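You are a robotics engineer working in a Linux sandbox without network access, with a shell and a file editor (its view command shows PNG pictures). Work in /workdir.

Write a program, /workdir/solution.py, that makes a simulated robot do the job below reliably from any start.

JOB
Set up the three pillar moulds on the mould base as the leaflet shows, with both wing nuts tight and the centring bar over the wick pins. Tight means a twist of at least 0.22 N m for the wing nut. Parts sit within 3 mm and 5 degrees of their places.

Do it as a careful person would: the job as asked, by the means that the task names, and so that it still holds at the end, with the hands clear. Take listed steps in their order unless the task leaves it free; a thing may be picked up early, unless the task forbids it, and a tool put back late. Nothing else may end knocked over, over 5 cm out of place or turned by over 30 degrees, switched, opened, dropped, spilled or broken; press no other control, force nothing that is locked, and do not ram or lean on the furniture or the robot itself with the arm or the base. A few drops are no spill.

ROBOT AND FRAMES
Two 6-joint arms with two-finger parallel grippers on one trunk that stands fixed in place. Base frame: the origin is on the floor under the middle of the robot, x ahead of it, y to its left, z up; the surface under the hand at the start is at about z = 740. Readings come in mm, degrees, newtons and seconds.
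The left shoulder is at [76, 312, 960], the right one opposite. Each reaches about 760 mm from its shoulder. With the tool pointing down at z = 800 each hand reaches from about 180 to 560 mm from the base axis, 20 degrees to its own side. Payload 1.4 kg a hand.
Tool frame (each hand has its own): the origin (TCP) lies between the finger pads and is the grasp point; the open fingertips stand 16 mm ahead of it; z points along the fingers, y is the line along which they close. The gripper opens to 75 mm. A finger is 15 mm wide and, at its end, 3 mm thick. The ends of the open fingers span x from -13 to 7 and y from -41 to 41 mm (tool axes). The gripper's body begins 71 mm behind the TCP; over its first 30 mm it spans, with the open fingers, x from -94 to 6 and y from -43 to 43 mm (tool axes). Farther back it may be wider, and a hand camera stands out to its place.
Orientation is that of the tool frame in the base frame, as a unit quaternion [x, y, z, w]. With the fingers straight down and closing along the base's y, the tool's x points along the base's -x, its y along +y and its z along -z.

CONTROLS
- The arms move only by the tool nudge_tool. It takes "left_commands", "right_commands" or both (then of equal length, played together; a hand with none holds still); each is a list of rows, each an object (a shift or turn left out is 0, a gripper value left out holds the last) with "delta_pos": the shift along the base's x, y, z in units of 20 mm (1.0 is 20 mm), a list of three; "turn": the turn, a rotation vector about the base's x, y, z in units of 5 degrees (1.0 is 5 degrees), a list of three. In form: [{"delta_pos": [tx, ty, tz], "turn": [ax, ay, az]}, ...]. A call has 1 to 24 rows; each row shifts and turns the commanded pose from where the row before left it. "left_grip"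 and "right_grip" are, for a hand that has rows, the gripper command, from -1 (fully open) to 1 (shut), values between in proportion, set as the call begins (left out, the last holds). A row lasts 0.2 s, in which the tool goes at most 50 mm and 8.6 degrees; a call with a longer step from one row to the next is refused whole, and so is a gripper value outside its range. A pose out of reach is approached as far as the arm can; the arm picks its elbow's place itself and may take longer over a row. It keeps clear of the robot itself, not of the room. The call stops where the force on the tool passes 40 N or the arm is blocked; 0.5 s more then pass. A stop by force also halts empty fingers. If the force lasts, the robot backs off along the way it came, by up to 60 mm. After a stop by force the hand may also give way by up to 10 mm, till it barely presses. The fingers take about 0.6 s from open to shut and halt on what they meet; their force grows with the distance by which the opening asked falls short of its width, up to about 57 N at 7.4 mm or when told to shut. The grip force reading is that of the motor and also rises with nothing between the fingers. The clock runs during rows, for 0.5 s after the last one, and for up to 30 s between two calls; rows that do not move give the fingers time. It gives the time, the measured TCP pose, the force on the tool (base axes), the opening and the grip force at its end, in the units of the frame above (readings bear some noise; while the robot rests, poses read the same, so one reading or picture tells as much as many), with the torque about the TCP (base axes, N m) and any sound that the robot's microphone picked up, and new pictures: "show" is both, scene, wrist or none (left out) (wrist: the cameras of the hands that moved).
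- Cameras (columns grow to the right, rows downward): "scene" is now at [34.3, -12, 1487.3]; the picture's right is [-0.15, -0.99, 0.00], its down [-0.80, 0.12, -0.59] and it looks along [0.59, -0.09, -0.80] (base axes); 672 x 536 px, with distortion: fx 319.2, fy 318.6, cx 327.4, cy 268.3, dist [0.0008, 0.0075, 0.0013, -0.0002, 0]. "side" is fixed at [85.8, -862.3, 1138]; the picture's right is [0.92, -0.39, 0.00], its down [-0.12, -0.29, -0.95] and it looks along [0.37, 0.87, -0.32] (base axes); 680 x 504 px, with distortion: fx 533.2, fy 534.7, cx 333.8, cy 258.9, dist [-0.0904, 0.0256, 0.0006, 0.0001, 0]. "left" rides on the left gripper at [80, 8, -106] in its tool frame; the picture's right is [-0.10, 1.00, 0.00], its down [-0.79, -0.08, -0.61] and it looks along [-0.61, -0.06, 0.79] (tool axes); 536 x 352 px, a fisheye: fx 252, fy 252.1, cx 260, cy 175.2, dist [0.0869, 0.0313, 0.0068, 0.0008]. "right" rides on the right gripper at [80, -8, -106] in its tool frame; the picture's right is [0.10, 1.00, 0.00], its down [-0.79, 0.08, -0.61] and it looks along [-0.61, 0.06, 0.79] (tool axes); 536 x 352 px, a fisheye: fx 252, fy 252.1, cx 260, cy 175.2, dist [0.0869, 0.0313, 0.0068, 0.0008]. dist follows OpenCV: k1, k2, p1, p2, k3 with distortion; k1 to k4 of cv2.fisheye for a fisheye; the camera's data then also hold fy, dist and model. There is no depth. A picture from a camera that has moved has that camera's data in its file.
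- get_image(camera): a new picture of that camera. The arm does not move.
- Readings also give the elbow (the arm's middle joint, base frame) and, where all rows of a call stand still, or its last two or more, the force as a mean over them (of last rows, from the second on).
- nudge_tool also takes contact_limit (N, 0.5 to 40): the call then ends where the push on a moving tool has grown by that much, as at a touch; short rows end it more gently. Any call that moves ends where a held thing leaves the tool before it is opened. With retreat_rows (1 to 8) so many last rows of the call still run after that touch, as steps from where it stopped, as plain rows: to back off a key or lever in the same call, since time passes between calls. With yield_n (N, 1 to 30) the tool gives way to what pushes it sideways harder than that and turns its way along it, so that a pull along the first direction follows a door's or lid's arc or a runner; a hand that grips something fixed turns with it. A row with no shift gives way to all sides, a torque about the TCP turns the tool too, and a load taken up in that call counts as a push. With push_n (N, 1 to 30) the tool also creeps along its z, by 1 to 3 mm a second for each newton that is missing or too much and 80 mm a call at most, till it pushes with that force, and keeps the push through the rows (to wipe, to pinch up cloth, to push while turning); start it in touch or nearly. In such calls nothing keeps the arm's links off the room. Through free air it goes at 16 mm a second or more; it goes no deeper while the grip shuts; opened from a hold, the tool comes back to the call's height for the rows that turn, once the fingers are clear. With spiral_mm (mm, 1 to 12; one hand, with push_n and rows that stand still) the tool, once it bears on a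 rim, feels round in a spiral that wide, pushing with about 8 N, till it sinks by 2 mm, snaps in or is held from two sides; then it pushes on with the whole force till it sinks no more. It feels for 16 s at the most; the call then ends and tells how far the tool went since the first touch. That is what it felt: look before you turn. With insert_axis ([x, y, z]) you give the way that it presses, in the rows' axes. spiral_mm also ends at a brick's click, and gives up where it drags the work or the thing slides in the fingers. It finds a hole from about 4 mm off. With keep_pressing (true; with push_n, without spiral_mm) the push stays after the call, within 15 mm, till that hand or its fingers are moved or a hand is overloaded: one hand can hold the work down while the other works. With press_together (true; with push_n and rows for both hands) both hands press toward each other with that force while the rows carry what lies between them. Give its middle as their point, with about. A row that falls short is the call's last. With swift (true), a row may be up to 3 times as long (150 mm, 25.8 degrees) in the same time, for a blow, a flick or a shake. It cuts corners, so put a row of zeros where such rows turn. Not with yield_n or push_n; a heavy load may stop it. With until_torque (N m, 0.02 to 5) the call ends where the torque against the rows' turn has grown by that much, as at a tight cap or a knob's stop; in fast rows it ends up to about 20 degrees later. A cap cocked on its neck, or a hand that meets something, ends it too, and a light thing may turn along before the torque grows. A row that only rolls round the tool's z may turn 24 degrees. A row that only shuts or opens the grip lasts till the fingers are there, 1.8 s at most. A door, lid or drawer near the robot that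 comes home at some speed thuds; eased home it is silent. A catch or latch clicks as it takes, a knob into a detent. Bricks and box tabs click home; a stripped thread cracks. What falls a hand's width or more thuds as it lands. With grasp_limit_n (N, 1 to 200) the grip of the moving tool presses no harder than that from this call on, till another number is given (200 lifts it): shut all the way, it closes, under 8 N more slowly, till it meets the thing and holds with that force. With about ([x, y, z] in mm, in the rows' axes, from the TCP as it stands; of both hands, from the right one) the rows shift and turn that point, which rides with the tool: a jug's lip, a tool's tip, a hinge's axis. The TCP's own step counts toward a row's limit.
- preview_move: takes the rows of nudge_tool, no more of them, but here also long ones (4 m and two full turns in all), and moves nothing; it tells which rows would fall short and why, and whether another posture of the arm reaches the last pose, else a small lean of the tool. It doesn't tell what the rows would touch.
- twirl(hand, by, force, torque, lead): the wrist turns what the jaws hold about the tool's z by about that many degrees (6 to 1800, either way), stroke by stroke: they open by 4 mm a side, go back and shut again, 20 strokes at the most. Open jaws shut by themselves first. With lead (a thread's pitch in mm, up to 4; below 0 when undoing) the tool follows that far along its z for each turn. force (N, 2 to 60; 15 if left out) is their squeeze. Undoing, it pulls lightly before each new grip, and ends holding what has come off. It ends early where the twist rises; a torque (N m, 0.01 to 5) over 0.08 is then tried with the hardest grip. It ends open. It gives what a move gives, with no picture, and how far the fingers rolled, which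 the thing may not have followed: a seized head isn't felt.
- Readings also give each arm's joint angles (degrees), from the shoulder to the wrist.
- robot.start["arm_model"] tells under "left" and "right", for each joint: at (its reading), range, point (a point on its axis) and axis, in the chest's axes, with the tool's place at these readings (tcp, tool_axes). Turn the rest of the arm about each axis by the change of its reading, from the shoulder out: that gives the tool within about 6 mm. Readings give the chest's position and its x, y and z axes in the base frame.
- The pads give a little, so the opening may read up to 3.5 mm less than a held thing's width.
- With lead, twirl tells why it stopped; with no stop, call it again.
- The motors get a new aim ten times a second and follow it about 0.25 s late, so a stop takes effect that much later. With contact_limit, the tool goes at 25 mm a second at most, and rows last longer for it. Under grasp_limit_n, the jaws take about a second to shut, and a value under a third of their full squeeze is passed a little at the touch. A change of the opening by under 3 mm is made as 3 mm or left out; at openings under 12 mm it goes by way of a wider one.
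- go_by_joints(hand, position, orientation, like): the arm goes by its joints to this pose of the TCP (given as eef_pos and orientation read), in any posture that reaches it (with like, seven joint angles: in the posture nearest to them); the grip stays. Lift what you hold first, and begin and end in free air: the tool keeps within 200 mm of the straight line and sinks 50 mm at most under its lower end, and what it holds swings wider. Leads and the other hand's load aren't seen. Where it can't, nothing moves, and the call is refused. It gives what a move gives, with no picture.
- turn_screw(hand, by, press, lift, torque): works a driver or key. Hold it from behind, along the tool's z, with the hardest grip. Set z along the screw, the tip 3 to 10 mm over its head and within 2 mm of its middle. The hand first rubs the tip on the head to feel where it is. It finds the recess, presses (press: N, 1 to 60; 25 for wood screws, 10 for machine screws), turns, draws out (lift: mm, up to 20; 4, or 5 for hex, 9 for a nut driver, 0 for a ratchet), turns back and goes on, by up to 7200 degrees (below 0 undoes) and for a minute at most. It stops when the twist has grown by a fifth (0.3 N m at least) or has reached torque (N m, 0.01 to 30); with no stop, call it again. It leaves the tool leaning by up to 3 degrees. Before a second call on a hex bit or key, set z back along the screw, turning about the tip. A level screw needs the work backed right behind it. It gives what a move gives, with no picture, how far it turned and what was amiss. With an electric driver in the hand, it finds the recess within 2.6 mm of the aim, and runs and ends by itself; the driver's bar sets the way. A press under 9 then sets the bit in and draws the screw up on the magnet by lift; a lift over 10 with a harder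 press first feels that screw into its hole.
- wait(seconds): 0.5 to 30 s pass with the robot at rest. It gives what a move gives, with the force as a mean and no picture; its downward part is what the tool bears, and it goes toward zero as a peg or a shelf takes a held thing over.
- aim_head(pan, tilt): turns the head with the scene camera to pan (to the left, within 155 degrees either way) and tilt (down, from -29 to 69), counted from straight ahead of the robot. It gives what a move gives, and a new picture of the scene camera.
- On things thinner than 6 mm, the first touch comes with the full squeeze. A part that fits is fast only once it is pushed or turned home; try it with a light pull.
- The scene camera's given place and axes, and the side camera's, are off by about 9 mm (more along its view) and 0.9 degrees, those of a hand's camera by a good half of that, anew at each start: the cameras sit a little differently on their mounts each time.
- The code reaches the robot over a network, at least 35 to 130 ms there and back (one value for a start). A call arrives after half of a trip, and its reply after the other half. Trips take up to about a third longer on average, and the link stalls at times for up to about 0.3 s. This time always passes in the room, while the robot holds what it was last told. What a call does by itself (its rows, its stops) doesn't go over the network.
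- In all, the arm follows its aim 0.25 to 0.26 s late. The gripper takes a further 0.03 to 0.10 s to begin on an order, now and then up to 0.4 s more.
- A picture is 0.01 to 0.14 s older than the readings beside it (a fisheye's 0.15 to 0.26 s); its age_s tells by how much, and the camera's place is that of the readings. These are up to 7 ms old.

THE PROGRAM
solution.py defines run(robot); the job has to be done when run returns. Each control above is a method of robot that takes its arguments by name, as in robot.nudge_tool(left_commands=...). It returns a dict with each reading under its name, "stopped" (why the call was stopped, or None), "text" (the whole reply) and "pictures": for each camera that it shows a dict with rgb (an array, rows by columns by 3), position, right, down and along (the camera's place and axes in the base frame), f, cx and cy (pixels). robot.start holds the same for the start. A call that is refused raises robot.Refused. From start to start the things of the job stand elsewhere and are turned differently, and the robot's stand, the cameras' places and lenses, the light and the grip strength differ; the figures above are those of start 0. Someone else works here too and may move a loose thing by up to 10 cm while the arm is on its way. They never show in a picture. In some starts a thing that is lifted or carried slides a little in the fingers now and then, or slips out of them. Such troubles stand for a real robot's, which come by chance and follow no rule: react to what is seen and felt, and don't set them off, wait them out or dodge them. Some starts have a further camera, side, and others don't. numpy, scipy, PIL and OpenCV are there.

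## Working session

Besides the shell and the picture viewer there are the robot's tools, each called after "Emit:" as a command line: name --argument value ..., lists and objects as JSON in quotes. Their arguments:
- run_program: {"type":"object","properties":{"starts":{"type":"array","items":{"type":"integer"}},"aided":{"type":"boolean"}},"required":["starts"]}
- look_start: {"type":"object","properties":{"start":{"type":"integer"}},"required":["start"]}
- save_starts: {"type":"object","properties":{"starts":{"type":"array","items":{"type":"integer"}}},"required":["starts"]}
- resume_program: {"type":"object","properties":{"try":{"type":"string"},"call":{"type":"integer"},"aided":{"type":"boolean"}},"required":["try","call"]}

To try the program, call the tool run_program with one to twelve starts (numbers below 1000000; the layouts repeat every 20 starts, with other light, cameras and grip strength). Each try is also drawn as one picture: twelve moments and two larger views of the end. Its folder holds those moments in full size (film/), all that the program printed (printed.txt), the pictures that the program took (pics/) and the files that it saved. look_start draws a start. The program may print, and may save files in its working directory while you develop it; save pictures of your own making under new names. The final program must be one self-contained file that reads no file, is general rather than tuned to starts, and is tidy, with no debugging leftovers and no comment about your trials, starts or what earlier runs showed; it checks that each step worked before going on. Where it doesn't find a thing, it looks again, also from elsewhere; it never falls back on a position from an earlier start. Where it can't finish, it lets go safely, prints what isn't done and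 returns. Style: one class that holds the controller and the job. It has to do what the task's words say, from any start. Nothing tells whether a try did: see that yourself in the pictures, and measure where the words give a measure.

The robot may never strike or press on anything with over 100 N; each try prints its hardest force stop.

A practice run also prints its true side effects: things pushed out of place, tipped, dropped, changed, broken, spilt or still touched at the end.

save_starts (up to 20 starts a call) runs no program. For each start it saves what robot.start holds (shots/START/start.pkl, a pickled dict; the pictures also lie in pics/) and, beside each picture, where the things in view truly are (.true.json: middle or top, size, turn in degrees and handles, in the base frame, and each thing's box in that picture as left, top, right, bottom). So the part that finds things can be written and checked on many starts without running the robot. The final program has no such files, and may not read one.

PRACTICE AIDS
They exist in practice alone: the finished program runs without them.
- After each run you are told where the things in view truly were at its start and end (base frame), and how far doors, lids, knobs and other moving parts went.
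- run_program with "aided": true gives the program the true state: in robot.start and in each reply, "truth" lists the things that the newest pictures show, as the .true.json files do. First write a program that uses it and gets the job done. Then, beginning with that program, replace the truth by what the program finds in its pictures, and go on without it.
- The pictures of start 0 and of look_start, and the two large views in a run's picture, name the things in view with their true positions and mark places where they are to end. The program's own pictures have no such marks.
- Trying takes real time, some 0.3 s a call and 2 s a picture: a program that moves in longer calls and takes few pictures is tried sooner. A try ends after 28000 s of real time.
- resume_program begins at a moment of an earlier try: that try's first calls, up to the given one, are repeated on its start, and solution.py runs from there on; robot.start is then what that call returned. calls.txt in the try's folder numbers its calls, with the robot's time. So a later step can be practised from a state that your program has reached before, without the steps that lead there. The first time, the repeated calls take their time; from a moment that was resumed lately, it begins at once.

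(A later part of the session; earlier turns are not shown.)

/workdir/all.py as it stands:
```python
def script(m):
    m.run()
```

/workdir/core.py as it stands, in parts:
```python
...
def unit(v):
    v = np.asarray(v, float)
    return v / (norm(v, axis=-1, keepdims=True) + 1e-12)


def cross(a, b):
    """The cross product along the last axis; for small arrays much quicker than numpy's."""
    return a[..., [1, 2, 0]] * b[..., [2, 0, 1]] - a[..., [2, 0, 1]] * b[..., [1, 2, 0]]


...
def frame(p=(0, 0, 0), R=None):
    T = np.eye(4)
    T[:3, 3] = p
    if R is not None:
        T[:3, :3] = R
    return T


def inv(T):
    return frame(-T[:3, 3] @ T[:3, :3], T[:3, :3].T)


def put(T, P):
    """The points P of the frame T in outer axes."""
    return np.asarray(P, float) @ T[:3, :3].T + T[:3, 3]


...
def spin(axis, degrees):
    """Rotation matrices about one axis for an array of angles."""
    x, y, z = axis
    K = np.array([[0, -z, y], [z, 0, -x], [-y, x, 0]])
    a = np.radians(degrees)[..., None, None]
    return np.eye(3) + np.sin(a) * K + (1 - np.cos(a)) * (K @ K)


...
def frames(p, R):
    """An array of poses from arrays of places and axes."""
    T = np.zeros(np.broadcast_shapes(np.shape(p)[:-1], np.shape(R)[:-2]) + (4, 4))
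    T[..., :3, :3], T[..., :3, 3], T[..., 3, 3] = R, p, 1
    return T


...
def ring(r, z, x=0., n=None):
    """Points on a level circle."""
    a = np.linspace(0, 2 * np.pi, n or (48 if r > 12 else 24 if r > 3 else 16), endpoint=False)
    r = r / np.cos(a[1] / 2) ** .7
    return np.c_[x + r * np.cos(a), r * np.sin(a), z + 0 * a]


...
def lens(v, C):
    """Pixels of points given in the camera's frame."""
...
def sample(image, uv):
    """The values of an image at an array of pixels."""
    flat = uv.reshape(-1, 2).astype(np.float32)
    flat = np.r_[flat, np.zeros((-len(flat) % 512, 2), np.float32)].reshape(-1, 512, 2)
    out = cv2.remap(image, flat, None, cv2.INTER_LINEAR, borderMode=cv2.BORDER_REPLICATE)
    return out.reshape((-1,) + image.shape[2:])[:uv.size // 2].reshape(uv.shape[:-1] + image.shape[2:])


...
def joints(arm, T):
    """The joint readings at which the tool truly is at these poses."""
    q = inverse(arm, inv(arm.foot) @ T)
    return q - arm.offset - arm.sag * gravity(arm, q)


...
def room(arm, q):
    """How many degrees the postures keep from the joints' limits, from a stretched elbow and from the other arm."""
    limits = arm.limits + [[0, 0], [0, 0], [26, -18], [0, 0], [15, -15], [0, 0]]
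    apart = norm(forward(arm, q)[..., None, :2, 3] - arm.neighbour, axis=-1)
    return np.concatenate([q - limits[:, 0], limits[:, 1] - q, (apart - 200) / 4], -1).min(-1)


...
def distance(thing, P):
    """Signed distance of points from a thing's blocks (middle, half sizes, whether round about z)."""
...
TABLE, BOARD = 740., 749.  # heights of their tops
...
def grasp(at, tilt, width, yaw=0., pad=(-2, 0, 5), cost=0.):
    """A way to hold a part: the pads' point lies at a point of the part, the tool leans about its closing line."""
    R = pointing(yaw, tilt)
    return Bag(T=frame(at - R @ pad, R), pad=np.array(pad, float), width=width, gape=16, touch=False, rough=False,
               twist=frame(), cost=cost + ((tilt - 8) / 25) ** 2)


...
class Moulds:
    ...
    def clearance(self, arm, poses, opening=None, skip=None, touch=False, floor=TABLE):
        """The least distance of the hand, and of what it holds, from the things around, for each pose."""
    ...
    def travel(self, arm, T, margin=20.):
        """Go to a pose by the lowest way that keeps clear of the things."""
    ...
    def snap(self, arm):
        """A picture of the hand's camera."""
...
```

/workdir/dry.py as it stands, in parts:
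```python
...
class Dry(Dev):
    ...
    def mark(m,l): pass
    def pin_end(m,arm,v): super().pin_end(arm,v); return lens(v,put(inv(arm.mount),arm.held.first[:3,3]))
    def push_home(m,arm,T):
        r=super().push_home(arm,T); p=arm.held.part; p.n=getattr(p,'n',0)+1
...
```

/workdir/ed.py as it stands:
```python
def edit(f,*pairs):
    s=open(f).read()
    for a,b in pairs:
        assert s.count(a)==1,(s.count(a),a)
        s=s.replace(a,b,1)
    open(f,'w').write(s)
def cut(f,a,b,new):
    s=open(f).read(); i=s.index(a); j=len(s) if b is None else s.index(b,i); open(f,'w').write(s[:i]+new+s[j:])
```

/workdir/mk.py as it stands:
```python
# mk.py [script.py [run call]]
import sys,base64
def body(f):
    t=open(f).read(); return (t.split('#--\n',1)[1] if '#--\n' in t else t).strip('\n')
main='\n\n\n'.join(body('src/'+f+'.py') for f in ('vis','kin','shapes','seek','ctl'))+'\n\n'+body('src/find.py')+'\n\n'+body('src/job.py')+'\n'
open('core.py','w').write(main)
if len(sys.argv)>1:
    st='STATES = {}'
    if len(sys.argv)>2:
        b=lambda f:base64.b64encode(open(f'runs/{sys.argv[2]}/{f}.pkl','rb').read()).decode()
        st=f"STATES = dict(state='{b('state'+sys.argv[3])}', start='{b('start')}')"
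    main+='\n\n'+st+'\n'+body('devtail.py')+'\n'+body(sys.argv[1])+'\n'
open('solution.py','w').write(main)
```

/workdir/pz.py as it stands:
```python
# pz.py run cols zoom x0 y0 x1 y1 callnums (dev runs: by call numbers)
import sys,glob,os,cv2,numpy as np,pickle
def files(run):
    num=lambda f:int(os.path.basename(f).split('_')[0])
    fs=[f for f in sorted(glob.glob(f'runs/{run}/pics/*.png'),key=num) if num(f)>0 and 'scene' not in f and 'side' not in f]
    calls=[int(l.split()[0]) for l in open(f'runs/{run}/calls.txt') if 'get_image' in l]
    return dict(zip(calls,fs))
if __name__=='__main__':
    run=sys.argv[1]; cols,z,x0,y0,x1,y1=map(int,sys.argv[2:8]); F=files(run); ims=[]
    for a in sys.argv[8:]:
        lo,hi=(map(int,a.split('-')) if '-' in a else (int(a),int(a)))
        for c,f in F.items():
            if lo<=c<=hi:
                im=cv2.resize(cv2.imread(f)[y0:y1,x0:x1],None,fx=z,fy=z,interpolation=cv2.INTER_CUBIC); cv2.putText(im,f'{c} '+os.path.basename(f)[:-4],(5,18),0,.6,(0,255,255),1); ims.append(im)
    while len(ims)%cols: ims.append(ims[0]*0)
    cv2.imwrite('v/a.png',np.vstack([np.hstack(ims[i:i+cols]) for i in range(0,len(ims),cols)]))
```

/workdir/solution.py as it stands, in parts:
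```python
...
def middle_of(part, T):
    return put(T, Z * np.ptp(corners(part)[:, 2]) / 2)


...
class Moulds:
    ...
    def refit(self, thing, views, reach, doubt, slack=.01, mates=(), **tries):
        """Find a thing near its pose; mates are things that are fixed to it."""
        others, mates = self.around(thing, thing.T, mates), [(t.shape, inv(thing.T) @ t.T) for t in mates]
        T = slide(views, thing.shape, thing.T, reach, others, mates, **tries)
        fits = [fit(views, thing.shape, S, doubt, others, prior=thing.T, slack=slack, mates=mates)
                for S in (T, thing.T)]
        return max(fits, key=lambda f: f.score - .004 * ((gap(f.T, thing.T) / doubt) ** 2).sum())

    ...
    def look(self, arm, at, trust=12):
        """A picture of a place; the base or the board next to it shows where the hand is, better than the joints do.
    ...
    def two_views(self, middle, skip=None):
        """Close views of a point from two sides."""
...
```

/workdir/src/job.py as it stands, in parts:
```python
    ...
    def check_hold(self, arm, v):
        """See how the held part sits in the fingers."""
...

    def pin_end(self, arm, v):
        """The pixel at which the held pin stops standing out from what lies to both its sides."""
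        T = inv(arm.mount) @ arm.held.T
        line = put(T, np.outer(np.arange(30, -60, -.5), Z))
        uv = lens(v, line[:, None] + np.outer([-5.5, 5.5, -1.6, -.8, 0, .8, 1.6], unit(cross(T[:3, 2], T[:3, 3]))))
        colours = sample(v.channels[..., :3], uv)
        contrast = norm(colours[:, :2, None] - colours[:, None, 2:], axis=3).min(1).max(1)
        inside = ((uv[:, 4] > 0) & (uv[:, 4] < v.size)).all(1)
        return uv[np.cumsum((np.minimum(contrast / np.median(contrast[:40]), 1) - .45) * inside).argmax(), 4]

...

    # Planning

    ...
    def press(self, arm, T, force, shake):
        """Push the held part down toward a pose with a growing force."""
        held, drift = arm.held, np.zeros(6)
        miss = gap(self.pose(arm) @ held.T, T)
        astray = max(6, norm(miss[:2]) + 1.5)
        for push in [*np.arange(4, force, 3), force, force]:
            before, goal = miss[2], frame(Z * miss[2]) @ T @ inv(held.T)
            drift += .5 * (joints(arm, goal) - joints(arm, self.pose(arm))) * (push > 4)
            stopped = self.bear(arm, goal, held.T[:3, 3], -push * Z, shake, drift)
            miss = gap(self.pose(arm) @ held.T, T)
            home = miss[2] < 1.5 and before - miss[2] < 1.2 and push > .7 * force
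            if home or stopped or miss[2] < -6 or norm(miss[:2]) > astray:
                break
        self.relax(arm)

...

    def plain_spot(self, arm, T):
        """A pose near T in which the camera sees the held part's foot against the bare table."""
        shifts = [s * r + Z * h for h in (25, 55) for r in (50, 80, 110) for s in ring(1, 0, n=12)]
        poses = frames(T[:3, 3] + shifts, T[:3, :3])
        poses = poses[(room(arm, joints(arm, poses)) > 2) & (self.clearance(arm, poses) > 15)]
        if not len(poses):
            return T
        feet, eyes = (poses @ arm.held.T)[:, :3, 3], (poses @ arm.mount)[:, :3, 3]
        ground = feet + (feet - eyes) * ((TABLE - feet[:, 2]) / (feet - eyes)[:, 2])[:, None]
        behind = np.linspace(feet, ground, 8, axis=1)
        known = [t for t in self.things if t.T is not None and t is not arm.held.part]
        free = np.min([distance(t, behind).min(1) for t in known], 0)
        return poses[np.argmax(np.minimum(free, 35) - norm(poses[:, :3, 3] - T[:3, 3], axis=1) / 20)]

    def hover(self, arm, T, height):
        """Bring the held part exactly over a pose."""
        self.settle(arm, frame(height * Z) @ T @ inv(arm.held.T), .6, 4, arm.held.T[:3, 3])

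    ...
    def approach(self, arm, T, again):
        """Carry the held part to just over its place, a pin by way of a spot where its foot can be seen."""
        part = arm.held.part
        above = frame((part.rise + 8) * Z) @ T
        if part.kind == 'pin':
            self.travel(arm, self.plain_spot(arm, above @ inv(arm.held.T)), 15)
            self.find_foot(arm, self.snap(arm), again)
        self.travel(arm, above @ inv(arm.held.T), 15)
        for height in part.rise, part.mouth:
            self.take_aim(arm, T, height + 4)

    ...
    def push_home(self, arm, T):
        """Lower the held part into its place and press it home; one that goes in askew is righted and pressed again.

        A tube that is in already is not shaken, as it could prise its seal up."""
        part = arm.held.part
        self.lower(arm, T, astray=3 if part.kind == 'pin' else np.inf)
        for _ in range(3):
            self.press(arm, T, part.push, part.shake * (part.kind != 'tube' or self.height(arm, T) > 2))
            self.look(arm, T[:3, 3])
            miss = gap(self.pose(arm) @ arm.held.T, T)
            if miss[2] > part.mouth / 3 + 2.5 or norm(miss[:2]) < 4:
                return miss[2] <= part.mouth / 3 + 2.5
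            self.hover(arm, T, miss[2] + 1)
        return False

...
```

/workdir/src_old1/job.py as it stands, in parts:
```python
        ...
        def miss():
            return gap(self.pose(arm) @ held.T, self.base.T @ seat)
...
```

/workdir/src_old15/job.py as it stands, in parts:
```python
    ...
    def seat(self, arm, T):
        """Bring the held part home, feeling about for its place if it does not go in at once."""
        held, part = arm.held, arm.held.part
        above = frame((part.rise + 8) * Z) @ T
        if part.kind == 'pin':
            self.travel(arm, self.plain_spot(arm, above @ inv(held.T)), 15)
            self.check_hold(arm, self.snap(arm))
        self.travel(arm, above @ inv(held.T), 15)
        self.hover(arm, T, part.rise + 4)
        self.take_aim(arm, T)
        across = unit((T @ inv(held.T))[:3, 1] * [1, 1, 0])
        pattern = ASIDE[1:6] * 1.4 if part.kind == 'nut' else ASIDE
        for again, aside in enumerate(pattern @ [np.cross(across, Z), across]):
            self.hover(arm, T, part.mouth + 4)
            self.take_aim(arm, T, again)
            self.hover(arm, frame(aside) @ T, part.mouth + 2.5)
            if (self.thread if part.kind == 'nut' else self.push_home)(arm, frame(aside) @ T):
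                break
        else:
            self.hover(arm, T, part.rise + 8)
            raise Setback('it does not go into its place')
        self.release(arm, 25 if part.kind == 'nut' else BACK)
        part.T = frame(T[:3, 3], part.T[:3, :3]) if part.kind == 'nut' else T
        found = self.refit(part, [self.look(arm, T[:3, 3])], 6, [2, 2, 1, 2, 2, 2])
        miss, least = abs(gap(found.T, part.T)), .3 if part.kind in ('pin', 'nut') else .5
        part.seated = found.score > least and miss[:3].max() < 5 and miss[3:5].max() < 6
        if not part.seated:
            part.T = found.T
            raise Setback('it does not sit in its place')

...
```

```bash
cd /workdir; cat > e8.py <<'EOF'
from ed import edit
s=open('src/job.py').read()
a=s.index('    def pin_end('); b=s.index('    # Planning')
s=s[:a]+s[b:]
a=s.index('    def plain_spot('); b=s.index('    def hover(')
s=s[:a]+'''    def plain_spots(self, arm, T):
        """Two poses near T, side by side, in which the camera sees the held part's foot against the bare table."""
        shifts = [s * r + Z * h for h in (25, 55) for r in (50, 80, 110) for s in ring(1, 0, n=12)]
        poses = frames(T[:3, 3] + shifts, T[:3, :3])
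        poses = poses[(room(arm, joints(arm, poses)) > 2) & (self.clearance(arm, poses) > 15)]
        if not len(poses):
            return T, frame(20 * T[:3, 1]) @ T
        feet, eyes = (poses @ arm.held.T)[:, :3, 3], (poses @ arm.mount)[:, :3, 3]
        ground = feet + (feet - eyes) * ((TABLE - feet[:, 2]) / (feet - eyes)[:, 2])[:, None]
        behind = np.linspace(feet, ground, 8, axis=1)
        known = [t for t in self.things if t.T is not None and t is not arm.held.part]
        free = np.min([distance(t, behind).min(1) for t in known], 0)
        worth = np.minimum(free, 35) - norm(poses[:, :3, 3] - T[:3, 3], axis=1) / 20
        aside = abs((feet - feet[worth.argmax()]) @ T[:3, 1])
        return poses[worth.argmax()], poses[np.argmax(worth + 5 * np.minimum(aside, 16))]

    def end_row(self, arm, v):
        """The picture's row at which the held pin stops standing out from what lies to both its sides."""
        T = inv(arm.mount) @ arm.held.T
        line = put(T, np.outer(np.arange(30, -60, -.5), Z))
        uv = lens(v, line[:, None] + np.outer([-5.5, 5.5, -1.6, -.8, 0, .8, 1.6], unit(cross(T[:3, 2], T[:3, 3]))))
        colours, rows = sample(v.channels[..., :3], uv), uv[:, 4, 1]
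        contrast = norm(colours[:, :2, None] - colours[:, None, 2:], axis=3).min(1).max(1)
        return rows[np.cumsum((np.minimum(contrast / np.median(contrast[:40]), 1) - .45) * (rows > 0)).argmax()]

    def find_foot(self, arm, T, turned):
        """See where the held pin ends: it may have slid down in the fingers, or turned if it has borne on something.

        A change counts only as far as it is seen from two spots, as another pin may stand in line with this one."""
        held, steps, changes = arm.held, np.arange(-40, 41) if turned else np.arange(100), [0]
        if turned:
            holds = frames(held.grasp.pad, spin(Y, steps / 2)) @ frame(-held.grasp.pad) @ held.first
        else:
            holds = held.first @ frames(np.outer(-steps / 2, Z), np.eye(3))
        rows = lens(arm.view, put(inv(arm.mount), holds[:, :3, 3]))[:, 1]
        for spot in self.plain_spots(arm, T):
            self.travel(arm, spot, 15)
            v = self.snap(arm)
            changes.append(steps[np.argmin(abs(rows - self.end_row(arm, v)) - 3.3 * (steps == 0))])
            if not changes[-1]:
                break
        held.T = held.first = holds[steps == np.median(changes)][0]
        self.check_hold(arm, v)

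'''+s[b:]
open('src/job.py','w').write(s)
edit('src/job.py',
("""            self.travel(arm, self.plain_spot(arm, above @ inv(arm.held.T)), 15)
            self.find_foot(arm, self.snap(arm), again)
""","""            self.find_foot(arm, above @ inv(arm.held.T), again)
"""),
("miss[2] < -6 or norm","miss[2] < -8 or norm"),
("""            if miss[2] > part.mouth / 3 + 2.5 or norm(miss[:2]) < 4:
                return miss[2] <= part.mouth / 3 + 2.5
""","""            deep = (-7 if part.kind == 'pin' else -np.inf) < miss[2] <= part.mouth / 3 + 2.5
            if not deep or norm(miss[:2]) < 4:
                return deep
"""),
("""        A tube that is in already is not shaken, as it could prise its seal up.\"\"\"""",
"""        A tube that is in already is not shaken, as it could prise its seal up; a pin has to meet the bottom.\"\"\""""))
edit('dry.py',("    def pin_end(m,arm,v): super().pin_end(arm,v); return lens(v,put(inv(arm.mount),arm.held.first[:3,3]))\n",
"    def end_row(m,arm,v): super().end_row(arm,v); return lens(v,put(inv(arm.mount),arm.held.first[:3,3]))[1]-5*bool(os.environ.get('FAIL'))\n    def plain_spots(m,arm,T): r=super().plain_spots(arm,T); print('spots',*[(x-T)[:3,3] for x in r],round((r[1]-r[0])[:3,3]@T[:3,1])); return r\n"))
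EOF
python e8.py && python mk.py all.py; (FAIL=1 python dry.py 6 > o1.txt 2>&1 & python dry.py 12 9 > o2.txt 2>&1; wait); cat o1.txt o2.txt; grep -n "def seat(" -B45 -A25 src/job.py
```

```text
spots [56.4 97.6 25. ] [-112.7    0.    25. ] -194
spots [56.4 97.6 25. ] [-112.7    0.    25. ] -194
spots [41. 71. 55.] [56.4 97.6 25. ] 29
spots [41. 71. 55.] [56.4 97.6 25. ] 29
spots [25.6 44.4 25. ] [ 0. 82. 25.] 27
spots [25.6 44.4 25. ] [ 0. 82. 25.] 27
The moulds are set up.
6 30 882 1320 0  sel:l3.2 sem:l3.9 ses:l5.0 pil:l8.9 pim:l12.8 pis:l12.5 tul:l3.2 tum:l8.6 tus:r4.7 plc:r4.4 nuw:r12.0* nuw:r8.1* nuw:r3.0 nuw:r12.4* nuw:r7.2* nuw:r5.0 bac:r6.7
spots [-25.6 -44.4  25. ] [-71. -41.  25.] -29
spots [-44.4 -25.6  55. ] [-71. -41.  25.] -30
spots [-112.7    0.    55. ] [-71. -41.  25.] 14
The moulds are set up.
12 24 581 981 0  sel:l5.4 sem:r3.1 ses:l3.7 pil:l11.3 pim:l11.3 pis:l9.9 tul:r5.7 tum:l13.5* tum:r2.3 tus:r2.5 plc:r6.1 nuw:r13.1* nuw:r7.1* nuw:r1.8 nuw:r10.1* nuw:r4.5 bac:r5.1
spots [ 0. 82. 25.] [  0.  112.7  25. ] 31
spots [25.6 44.4 25. ] [ 0.  51.2 25. ] 27
spots [25.6 44.4 25. ] [ 0.  51.2 25. ] 27
The moulds are set up.
9 32 626 1054 0  sel:r4.8 sem:r2.1 ses:r2.7 pil:r9.2 pim:r10.4 pis:r13.3 tul:r2.4 tum:l4.6* tum:r2.7 tus:l16.2R tus:r10.9* tus:r2.2 plc:r5.0 nuw:r20.3* nuw:r9.8* nuw:r3.2 nuw:r15.2* nuw:r10.1* nuw:r1.6 bac:r3.5
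352-        held, seal = arm.held, min(self.seals, key=lambda s: norm(s.T[:3, 3] - T[:3, 3]))
353-        self.hover(arm, T, held.part.mouth + 6)
354-        v, home = self.look(arm, T[:3, 3]), seal.T
355-        fits = []
356-        for seal.T in frame(held.part.T[:3, 3]), home:
357-            fits.append(self.refit(seal, [v], 24, [9, 9, 5, 5, 5, 1]))
358-        found = best_of(fits).T
359-        if norm((found - home)[:3, 3]) < 5:
360-            return False
361-        ways = unit(np.array([held.T, inv(self.pose(arm)) @ found])[:, :3] @ [0, 0, 2, 1] - held.grasp.pad)
362-        lean = np.degrees(np.cross(*ways))
363-        lean *= lean @ lean / (lean @ lean + 6)
364-        held.T = held.first = frame(held.grasp.pad, turn(lean)) @ frame(-held.grasp.pad) @ held.T
365-        return True
366-
367-    def thread(self, arm, T):
368-        """Turn the held nut onto its stud, and try it with a light pull."""
369-        held = arm.held
370-        self.lower(arm, T, -4)
371-        down = frame(self.height(arm, T) * Z) @ T @ inv(held.T)
372-        self.bear(arm, down, held.T[:3, 3], -3 * Z)
373-        way = screwed(T[:3, 3], np.arange(5, 61, 5)) @ down
374-        self.follow(arm, way, touch=True)
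375-        before = self.height(arm, T)
376-        self.bear(arm, way[-1], held.T[:3, 3], 5 * Z)
377-        caught = self.height(arm, T) < min(before + 3.5, 3.5)
378-        self.relax(arm)
379-        return caught
380-
381-    def push_home(self, arm, T):
382-        """Lower the held part into its place and press it home; one that goes in askew is righted and pressed again.
383-
384-        A tube that is in already is not shaken, as it could prise its seal up; a pin has to meet the bottom."""
385-        part = arm.held.part
386-        self.lower(arm, T, astray=3 if part.kind == 'pin' else np.inf)
387-        for _ in range(3):
388-            self.press(arm, T, part.push, part.shake * (part.kind != 'tube' or self.height(arm, T) > 2))
389-            self.look(arm, T[:3, 3])
390-            miss = gap(self.pose(arm) @ arm.held.T, T)
391-            deep = (-7 if part.kind == 'pin' else -np.inf) < miss[2] <= part.mouth / 3 + 2.5
392-            if not deep or norm(miss[:2]) < 4:
393-                return deep
394-            self.hover(arm, T, miss[2] + 1)
395-        return False
396-
397:    def seat(self, arm, T):
398-        """Bring the held part home, feeling about for its place if it does not go in at once."""
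399-        held, part = arm.held, arm.held.part
400-        across = unit((T @ inv(held.T))[:3, 1] * [1, 1, 0])
401-        pattern = ASIDE[1:6] * 1.4 if part.kind == 'nut' else ASIDE
402-        for again, aside in enumerate(pattern @ [np.cross(across, Z), across]):
403-            if again and part.kind != 'pin':
404-                self.take_aim(arm, T, part.mouth + 4)
405-            elif not (again and self.lifts_seal(arm, T)):
406-                self.approach(arm, T, again)
407-            self.hover(arm, frame(aside) @ T, part.mouth + 2.5)
408-            if (self.thread if part.kind == 'nut' else self.push_home)(arm, frame(aside) @ T):
409-                break
410-        else:
411-            self.hover(arm, T, part.rise + 8)
412-            raise Setback('it does not go into its place')
413-        self.release(arm, 25 if part.kind == 'nut' else BACK)
414-        part.T = frame(T[:3, 3], part.T[:3, :3]) if part.kind == 'nut' else T
415-        views = self.two_views(middle_of(part, T), part) if part.kind == 'pin' else [self.look(arm, T[:3, 3])]
416-        found = self.refit(part, views, 6, [2, 2, 1, 2, 2, 2])
417-        miss, least = abs(gap(found.T, part.T)), .3 if part.kind in ('pin', 'nut') else .5
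418-        part.seated = found.score > least and miss[:3].max() < 5 and miss[3:5].max() < 6
419-        if not part.seated:
420-            part.T = found.T
421-            raise Setback('it does not sit in its place')
422-
```

```bash
cd /workdir; python mk.py; awk 'length>120' solution.py; python -c "import ast;ast.parse(open('solution.py').read())"; cp solution.py sol_061.py; rm -rf src_old17; cp -r src src_old17; grep -n "open(\|pickle\|truth" solution.py; python - <<'EOF'
import solution as S, numpy as np
print([n for n in dir(S.Moulds) if 'spot' in n or 'end' in n])
EOF
```

```text
['end_row', 'plain_spots']
```

Emit:
run_program --starts '[706,707,709,710,711]'

```text
start 706: the program ran to its end; ended at 1306 s after 769 calls; force stops 0; side effects: none; picture: runs/061_start706/film.png
truly, at the start (base frame, mm): mould base middle [517.0, -85.0, 798.0], turned 100.0 degrees; small seal middle [383.0, 154.0, 752.0], turned -20.0 degrees; wick pin middle [599.0, 289.0, 814.0], turned -82.0 degrees; small mould tube middle [532.0, 152.0, 789.0], turned 14.0 degrees; medium seal middle [456.0, 126.0, 755.0], turned -82.0 degrees; wick pin middle [608.0, 220.0, 814.0], turned -82.0 degrees; medium mould tube middle [514.0, 302.0, 789.0], turned 91.0 degrees; large seal middle [388.0, 251.0, 755.0], turned -114.0 degrees; wick pin middle [617.0, 151.0, 814.0], turned -82.0 degrees; large mould tube middle [560.0, 219.0, 789.0], turned -63.0 degrees; clamp plate middle [495.0, -367.0, 761.0], turned 1.0 degrees; centring bar middle [481.0, -490.0, 751.0], turned 34.0 degrees; wing nut middle [377.0, -303.0, 755.0], turned -64.0 degrees; wing nut middle [368.0, -249.0, 754.0], turned -165.0 degrees; black bag middle [240.0, 816.0, 949.0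], its own corners [[108.0, 620.0, 948.0], [371.0, 620.0, 951.0], [371.0, 1020.0, 948.0], [108.0, 1020.0, 948.0]], 100% lying open; candle pack middle [-40.0, 709.0, 973.0], turned -1.0 degrees
truly, at the end (base frame, mm): mould base middle [517.0, -85.0, 798.0], turned 100.0 degrees; small seal middle [528.0, -140.0, 767.0], turned -154.0 degrees; wick pin middle [508.0, -28.0, 808.0], turned -117.0 degrees; small mould tube middle [532.0, 152.0, 789.0], turned 14.0 degrees; medium seal middle [517.0, -85.0, 766.0], turned -152.0 degrees; wick pin middle [516.0, -84.0, 808.0], turned -81.0 degrees; medium mould tube middle [514.0, 302.0, 789.0], turned 91.0 degrees; large seal middle [507.0, -26.0, 767.0], turned -79.0 degrees; wick pin middle [617.0, 131.0, 773.0], turned -80.0 degrees; large mould tube middle [560.0, 219.0, 789.0], turned -62.0 degrees; clamp plate middle [495.0, -367.0, 761.0], turned 1.0 degrees; centring bar middle [481.0, -490.0, 751.0], turned 34.0 degrees; wing nut middle [377.0, -303.0, 755.0], turned -64.0 degrees; wing nut middle [368.0, -249.0, 754.0], turned -165.0 degrees; seal board middle [517.0, 209.0, 755.0], turned -82.0 degrees
small wick pin: it does not go into its place
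small wick pin: things are not where they were
small wick pin: no grasp is in reach
small wick pin: no grasp is in reach
small wick pin: no grasp is in reach
small wick pin: no grasp is in reach
small wick pin: no grasp is in reach
small wick pin: no grasp is in reach
small wick pin: no grasp is in reach
small wick pin: no grasp is in reach
small wick pin: no grasp is in reach
small wick pin: no grasp is in reach
small wick pin: no grasp is in reach
small wick pin: no grasp is in reach
small wick pin: no grasp is in reach
small wick pin: no grasp is in reach
Cannot go on: the small wick pin could not be set up
Not done: small wick pin not in place, large tube not in place, medium tube not in place, small tube not in place, clamp plate not in place, wing nut not in place, wing nut not in place, centring bar not in place, wing nut not tight, wing nut not tight

start 707: the program ran to its end; ended at 2133 s after 1254 calls; force stops 0; side effects: none; picture: runs/061_start707/film.png
truly, at the start (base frame, mm): mould base middle [376.0, -114.0, 798.0], turned -149.0 degrees; small seal middle [497.0, 216.0, 753.0], turned -98.0 degrees; wick pin middle [451.0, 224.0, 814.0], turned -90.0 degrees; small mould tube middle [279.0, -17.0, 757.0], turned -180.0 degrees; medium seal middle [498.0, 91.0, 753.0], turned -96.0 degrees; wick pin middle [451.0, 154.0, 814.0], turned -90.0 degrees; medium mould tube middle [376.0, 334.0, 761.0], turned 176.0 degrees; large seal middle [281.0, 152.0, 755.0], turned 91.0 degrees; wick pin middle [451.0, 85.0, 814.0], turned -90.0 degrees; large mould tube middle [367.0, 195.0, 789.0], turned 89.0 degrees; clamp plate middle [360.0, -421.0, 761.0], turned 0.0 degrees; centring bar middle [404.0, -539.0, 752.0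], turned 94.0 degrees; wing nut middle [287.0, -341.0, 755.0], turned -5.0 degrees; wing nut middle [406.0, -290.0, 755.0], turned 45.0 degrees; black bag middle [90.0, 766.0, 949.0], its own corners [[-42.0, 570.0, 948.0], [221.0, 570.0, 951.0], [221.0, 970.0, 948.0], [-42.0, 970.0, 948.0]], 100% lying open; seal board middle [360.0, 155.0, 755.0], turned -90.0 degrees
truly, at the end (base frame, mm): mould base middle [376.0, -114.0, 798.0], turned -149.0 degrees; small seal middle [428.0, -83.0, 765.0], turned -58.0 degrees; wick pin middle [428.0, -82.0, 808.0], turned -133.0 degrees; small mould tube middle [427.0, -82.0, 803.0], turned -35.0 degrees; medium seal middle [376.0, -114.0, 765.0], turned -55.0 degrees; wick pin middle [376.0, -114.0, 808.0], turned -134.0 degrees; medium mould tube middle [376.0, -113.0, 803.0], turned -51.0 degrees; large seal middle [325.0, -145.0, 765.0], turned 168.0 degrees; wick pin middle [325.0, -145.0, 808.0], turned -101.0 degrees; large mould tube middle [326.0, -145.0, 803.0], turned 103.0 degrees; clamp plate middle [377.0, -113.0, 846.0], turned -149.0 degrees; centring bar middle [376.0, -114.0, 855.0], turned -148.0 degrees; wing nut middle [467.0, -59.0, 859.0], turned 57.0 degrees; wing nut middle [286.0, -169.0, 859.0], turned 116.0 degrees; clamp board middle [360.0, -395.0, 749.0], turned -90.0 degrees; seal board middle [360.0, 155.0, 755.0], turned -90.0 degrees
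wing nut: the fingers did not close on it
The moulds are set up.

start 709: the program ran to its end; ended at 4780 s after 2871 calls; force stops 2, the hardest at 41 N; side effects: none; picture: runs/061_start709/film.png
truly, at the start (base frame, mm): mould base middle [441.0, -280.0, 798.0], turned -178.0 degrees; small seal middle [323.0, 9.0, 753.0], turned 71.0 degrees; wick pin middle [552.0, 124.0, 814.0], turned -90.0 degrees; small mould tube middle [578.0, 214.0, 757.0], turned -7.0 degrees; medium seal middle [355.0, -60.0, 754.0], turned -3.0 degrees; wick pin middle [552.0, 54.0, 814.0], turned -90.0 degrees; medium mould tube middle [483.0, 161.0, 789.0], turned 13.0 degrees; large seal middle [367.0, 164.0, 755.0], turned -47.0 degrees; wick pin middle [551.0, -15.0, 814.0], turned -90.0 degrees; large mould tube middle [459.0, 57.0, 789.0], turned 24.0 degrees; clamp plate middle [460.0, -521.0, 761.0], turned 0.0 degrees; centring bar middle [420.0, -662.0, 756.0], turned 105.0 degrees; wing nut middle [319.0, -454.0, 748.0], turned -63.0 degrees; wing nut middle [367.0, -390.0, 754.0], turned 105.0 degrees; black bag middle [190.0, 665.0, 949.0], its own corners [[58.0, 470.0, 948.0], [322.0, 470.0, 951.0], [322.0, 870.0, 948.0], [58.0, 870.0, 948.0]], 100% lying open; candle pack middle [-90.0, 560.0, 989.0], turned 1.0 degrees
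truly, at the end (base frame, mm): mould base middle [454.0, -354.0, 803.0], turned -172.0 degrees; small seal middle [513.0, -347.0, 769.0], turned -47.0 degrees; wick pin middle [514.0, -340.0, 811.0], turned -29.0 degrees; small mould tube middle [513.0, -344.0, 807.0], turned -100.0 degrees; medium seal middle [454.0, -356.0, 770.0], turned -29.0 degrees; wick pin middle [455.0, -350.0, 813.0], turned -28.0 degrees; medium mould tube middle [454.0, -353.0, 808.0], turned -52.0 degrees; large seal middle [394.0, -365.0, 772.0], turned -42.0 degrees; wick pin middle [395.0, -359.0, 814.0], turned -100.0 degrees; large mould tube middle [394.0, -362.0, 809.0], turned 3.0 degrees; clamp plate middle [457.0, -304.0, 847.0], turned 163.0 degrees; centring bar middle [461.0, -423.0, 755.0], turned -179.0 degrees; wing nut middle [559.0, -333.0, 862.0], turned 67.0 degrees; wing nut middle [350.0, -364.0, 866.0], turned 116.0 degrees; candle pack middle [-90.0, 559.0, 973.0], turned -1.0 degrees; candle pack middle [-90.0, 560.0, 989.0], turned 1.0 degrees
medium seal: things are not where they were
small tube: things are not where they were
small tube: things are not where they were
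small tube: things are not where they were
wing nut: it slipped out of the fingers
wing nut: it has turned in the fingers
centring bar: it does not lie flat
centring bar: it does not lie flat
centring bar: it does not go over the pins
centring bar: something is in the way
centring bar: something is in the way
centring bar: it does not go over the pins
centring bar: it does not lie flat
centring bar: it does not go over the pins
centring bar: it does not go over the pins
centring bar: it does not lie flat
centring bar: it does not go over the pins
centring bar: it does not lie flat
centring bar: it does not lie flat
centring bar: it does not lie flat
Cannot go on: the centring bar could not be set up
Not done: centring bar not in place

start 710: the program ran to its end; ended at 2365 s after 1371 calls; force stops 0; side effects: none; picture: runs/061_start710/film.png
truly, at the start (base frame, mm): mould base middle [478.0, -157.0, 798.0], turned -70.0 degrees; small seal middle [447.0, 160.0, 755.0], turned 77.0 degrees; wick pin middle [601.0, 174.0, 814.0], turned -90.0 degrees; small mould tube middle [480.0, 94.0, 789.0], turned -143.0 degrees; medium seal middle [366.0, 184.0, 752.0], turned -101.0 degrees; wick pin middle [601.0, 104.0, 814.0], turned -90.0 degrees; medium mould tube middle [466.0, 272.0, 761.0], turned -177.0 degrees; large seal middle [368.0, 105.0, 753.0], turned -13.0 degrees; wick pin middle [601.0, 35.0, 814.0], turned -90.0 degrees; large mould tube middle [698.0, 77.0, 765.0], turned 87.0 degrees; clamp plate middle [510.0, -471.0, 761.0], turned 0.0 degrees; centring bar middle [448.0, -604.0, 746.0], turned 153.0 degrees; wing nut middle [493.0, -350.0, 755.0], turned -150.0 degrees; wing nut middle [614.0, -534.0, 755.0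], turned -110.0 degrees; black bag middle [240.0, 716.0, 949.0], its own corners [[108.0, 520.0, 948.0], [371.0, 520.0, 951.0], [371.0, 920.0, 948.0], [108.0, 920.0, 948.0]], 100% lying open; clamp board middle [510.0, -445.0, 749.0], turned -90.0 degrees
truly, at the end (base frame, mm): mould base middle [478.0, -157.0, 798.0], turned -70.0 degrees; small seal middle [458.0, -101.0, 766.0], turned 106.0 degrees; wick pin middle [458.0, -101.0, 808.0], turned -142.0 degrees; small mould tube middle [457.0, -101.0, 803.0], turned -168.0 degrees; medium seal middle [478.0, -157.0, 766.0], turned 161.0 degrees; wick pin middle [478.0, -157.0, 808.0], turned -111.0 degrees; medium mould tube middle [479.0, -157.0, 803.0], turned 35.0 degrees; large seal middle [498.0, -213.0, 765.0], turned -155.0 degrees; wick pin middle [498.0, -214.0, 808.0], turned -164.0 degrees; large mould tube middle [498.0, -214.0, 803.0], turned -55.0 degrees; clamp plate middle [478.0, -157.0, 846.0], turned -71.0 degrees; centring bar middle [478.0, -158.0, 855.0], turned -71.0 degrees; wing nut middle [442.0, -57.0, 859.0], turned 117.0 degrees; wing nut middle [513.0, -257.0, 859.0], turned 86.0 degrees; black bag middle [240.0, 716.0, 949.0], its own corners [[108.0, 520.0, 948.0], [371.0, 520.0, 951.0], [371.0, 920.0, 948.0], [108.0, 920.0, 948.0]], 100% lying open
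small seal: it is not where it was
small seal: things are not where they were
large tube: it slipped out of the fingers
The moulds are set up.

start 711: the program ran to its end; ended at 1579 s after 870 calls; force stops 0; side effects: none; picture: runs/061_start711/film.png
truly, at the start (base frame, mm): mould base middle [427.0, -111.0, 798.0], turned 159.0 degrees; small seal middle [605.0, 146.0, 752.0], turned 25.0 degrees; wick pin middle [552.0, 274.0, 814.0], turned -90.0 degrees; small mould tube middle [647.0, 216.0, 757.0], turned -88.0 degrees; medium seal middle [342.0, 80.0, 752.0], turned -52.0 degrees; wick pin middle [552.0, 204.0, 814.0], turned -90.0 degrees; medium mould tube middle [447.0, 45.0, 761.0], turned -177.0 degrees; large seal middle [370.0, 275.0, 755.0], turned -114.0 degrees; wick pin middle [550.0, 135.0, 814.0], turned -90.0 degrees; large mould tube middle [477.0, 162.0, 789.0], turned 94.0 degrees; clamp plate middle [460.0, -371.0, 761.0], turned 0.0 degrees; centring bar middle [366.0, -447.0, 760.0], turned -178.0 degrees; wing nut middle [404.0, -253.0, 755.0], turned 99.0 degrees; wing nut middle [555.0, -282.0, 755.0], turned -161.0 degrees; clamp board middle [460.0, -345.0, 749.0], turned -90.0 degrees; black bag middle [190.0, 815.0, 949.0], its own corners [[58.0, 620.0, 948.0], [322.0, 620.0, 951.0], [322.0, 1020.0, 948.0], [58.0, 1020.0, 948.0]], 100% lying open
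truly, at the end (base frame, mm): mould base middle [427.0, -111.0, 798.0], turned 159.0 degrees; small seal middle [484.0, -133.0, 765.0], turned 52.0 degrees; wick pin middle [374.0, -91.0, 808.0], turned -111.0 degrees; small mould tube middle [647.0, 216.0, 757.0], turned -88.0 degrees; medium seal middle [445.0, -150.0, 787.0], turned 49.0 degrees; wick pin middle [474.0, -174.0, 768.0], turned -177.0 degrees; medium mould tube middle [447.0, 45.0, 761.0], turned -177.0 degrees; large seal middle [371.0, -90.0, 766.0], turned -162.0 degrees; wick pin middle [550.0, 135.0, 814.0], turned -90.0 degrees; large mould tube middle [477.0, 162.0, 789.0], turned 94.0 degrees; clamp plate middle [462.0, -376.0, 761.0], turned 0.0 degrees; centring bar middle [366.0, -447.0, 760.0], turned -178.0 degrees; wing nut middle [404.0, -253.0, 755.0], turned 99.0 degrees; wing nut middle [555.0, -282.0, 755.0], turned -161.0 degrees; seal board middle [460.0, 205.0, 755.0], turned -90.0 degrees; clamp board middle [460.0, -345.0, 749.0], turned -90.0 degrees
large seal: it is not where it was
large seal: things are not where they were
medium wick pin: it does not sit in its place
medium wick pin: things are not where they were
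medium wick pin: it is not where it was
medium wick pin: it is not where it was
medium wick pin: it is not where it was
medium wick pin: something is in the way
medium wick pin: no grasp is in reach
medium wick pin: no grasp is in reach
medium wick pin: no grasp is in reach
medium wick pin: no grasp is in reach
medium wick pin: no grasp is in reach
medium wick pin: no grasp is in reach
medium wick pin: no grasp is in reach
medium wick pin: it is not where it was
medium wick pin: no grasp is in reach
medium wick pin: the fingers did not close on it
Cannot go on: the medium wick pin could not be set up
Not done: medium wick pin not in place, small wick pin not in place, large tube not in place, medium tube not in place, small tube not in place, clamp plate not in place, wing nut not in place, wing nut not in place, centring bar not in place, wing nut not tight, wing nut not tight
```

```bash
cd /workdir; python - <<'EOF'
from pz import files
import cv2,numpy as np
for run,lo,hi,out in ('061_start706',420,700,'a'),('061_start711',330,560,'b'):
    F=files(run); ims=[]
    for c,f in F.items():
        if lo<=c<=hi and len(ims)<40:
            im=cv2.imread(f)[0:170,170:370].copy(); cv2.putText(im,f'{c}',(3,14),0,.5,(0,255,255),1); ims.append(im)
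    while len(ims)%8: ims.append(ims[0]*0)
    cv2.imwrite(f'v/{out}.png',np.vstack([np.hstack(ims[i:i+8]) for i in range(0,len(ims),8)]))
EOF
```

```text
(no output)
```

View /workdir/v/a.png

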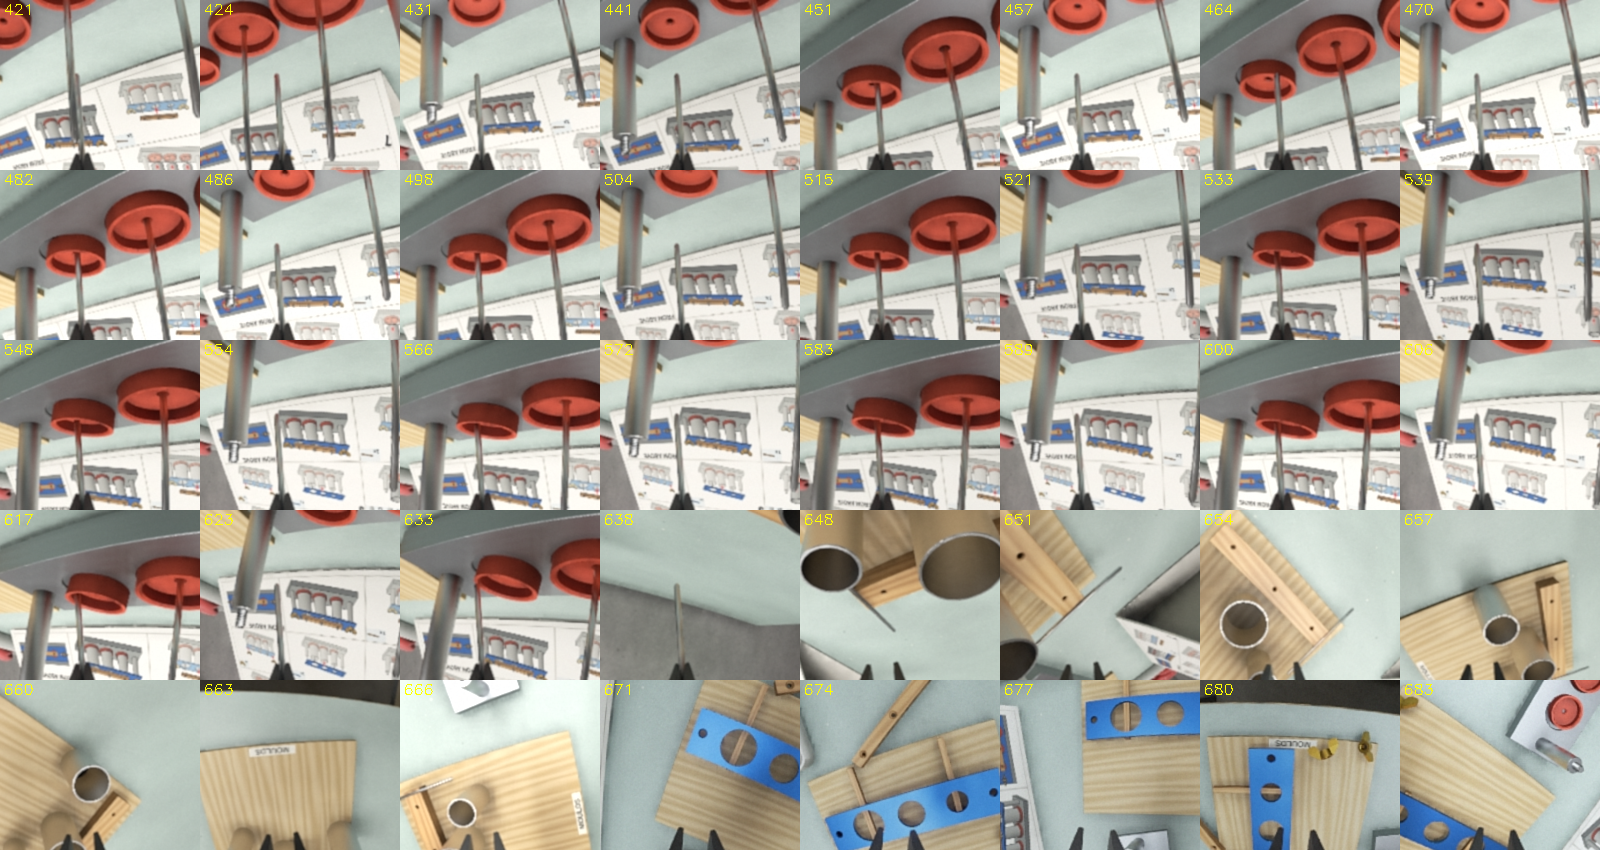

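View /workdir/v/b.png

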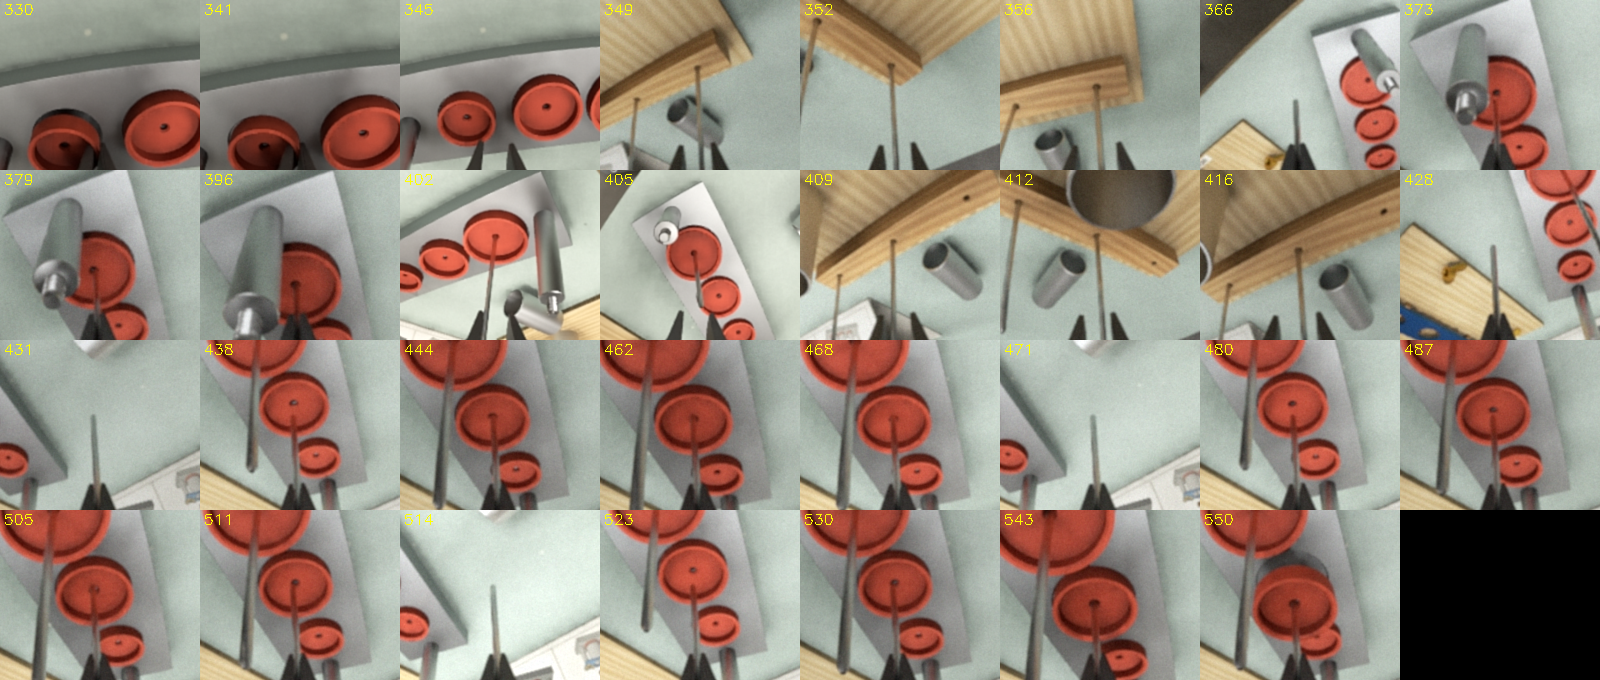

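```bash
cd /workdir; cp src_old15/job.py src/job.py; python - <<'EOF'
from ed import edit
edit('src/job.py',("""        found = self.refit(part, [self.look(arm, T[:3, 3])], 6, [2, 2, 1, 2, 2, 2])
""","""        views = self.two_views(middle_of(part, T), part) if part.kind == 'pin' else [self.look(arm, T[:3, 3])]
        found = self.refit(part, views, 6, [2, 2, 1, 2, 2, 2])
"""))
EOF
python mk.py all.py; (timeout 70 python dry.py 6 > o1.txt 2>&1 & timeout 70 python dry.py 3 > o2.txt 2>&1; wait); cat o1.txt o2.txt | cut -c1-160; python mk.py; awk 'length>120' solution.py; python -c "import solution; print(solution.run)"; grep -c "open(\|pickle\|truth" solution.py; diff sol_056.py solution.py
```

```text
The moulds are set up.
6 32 566 940 0  sel:l3.2 sem:l3.9 ses:l5.0 pil:l8.9 pim:l12.8 pis:l12.5 tul:l3.2 tum:l8.6 tus:r4.7 plc:r4.4 nuw:r12.0* nuw:r8.1* nuw:r3.0 nuw:r12.4* nuw:r7.2* n
The moulds are set up.
3 30 592 1006 0  sel:r5.1 sem:r2.9 ses:r3.3 pil:l10.1 pim:l22.2 pis:r11.7 tul:l6.8 tum:l15.1* tum:r2.7 tus:r2.8 plc:r4.4 nuw:r9.9* nuw:r4.1 nuw:r13.9* nuw:r9.9*
<function run at 0x7f19d48fb240>
0
1001a1002,1010
>     def visit(self, arm, T, margin=20.):
>         """Go to a pose with an empty hand, or as near to it as the arm gets in two goes."""
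>         for _ in range(2):
>             try:
>                 return self.travel(arm, T, margin)
>             except Setback as trouble:
>                 if 'reach' not in str(trouble):
>                     raise
> 
1003c1012
<         self.travel(arm, carried(arm, arm.parked))
---
>         self.visit(arm, carried(arm, arm.parked))
1186c1195
<                     self.travel(arm, T, 35)
---
>                     self.visit(arm, T, 35)
1352c1361
<                 self.travel(arm, T, 35)
---
>                 self.visit(arm, T, 35)
1394c1403
<             self.travel(arm, poses[i])
---
>             self.visit(arm, poses[i])
1784c1793,1794
<         found = self.refit(part, [self.look(arm, T[:3, 3])], 6, [2, 2, 1, 2, 2, 2])
---
>         views = self.two_views(middle_of(part, T), part) if part.kind == 'pin' else [self.look(arm, T[:3, 3])]
>         found = self.refit(part, views, 6, [2, 2, 1, 2, 2, 2])
```

```bash
cd /workdir; cmp solution.py core.py && python -c "import solution; print('imports', solution.run.__name__)"; diff sol_056.py solution.py | grep -c '^[<>]'; tail -3 solution.py
```

```text
imports run
20

def run(robot):
    Moulds(robot).run()
```

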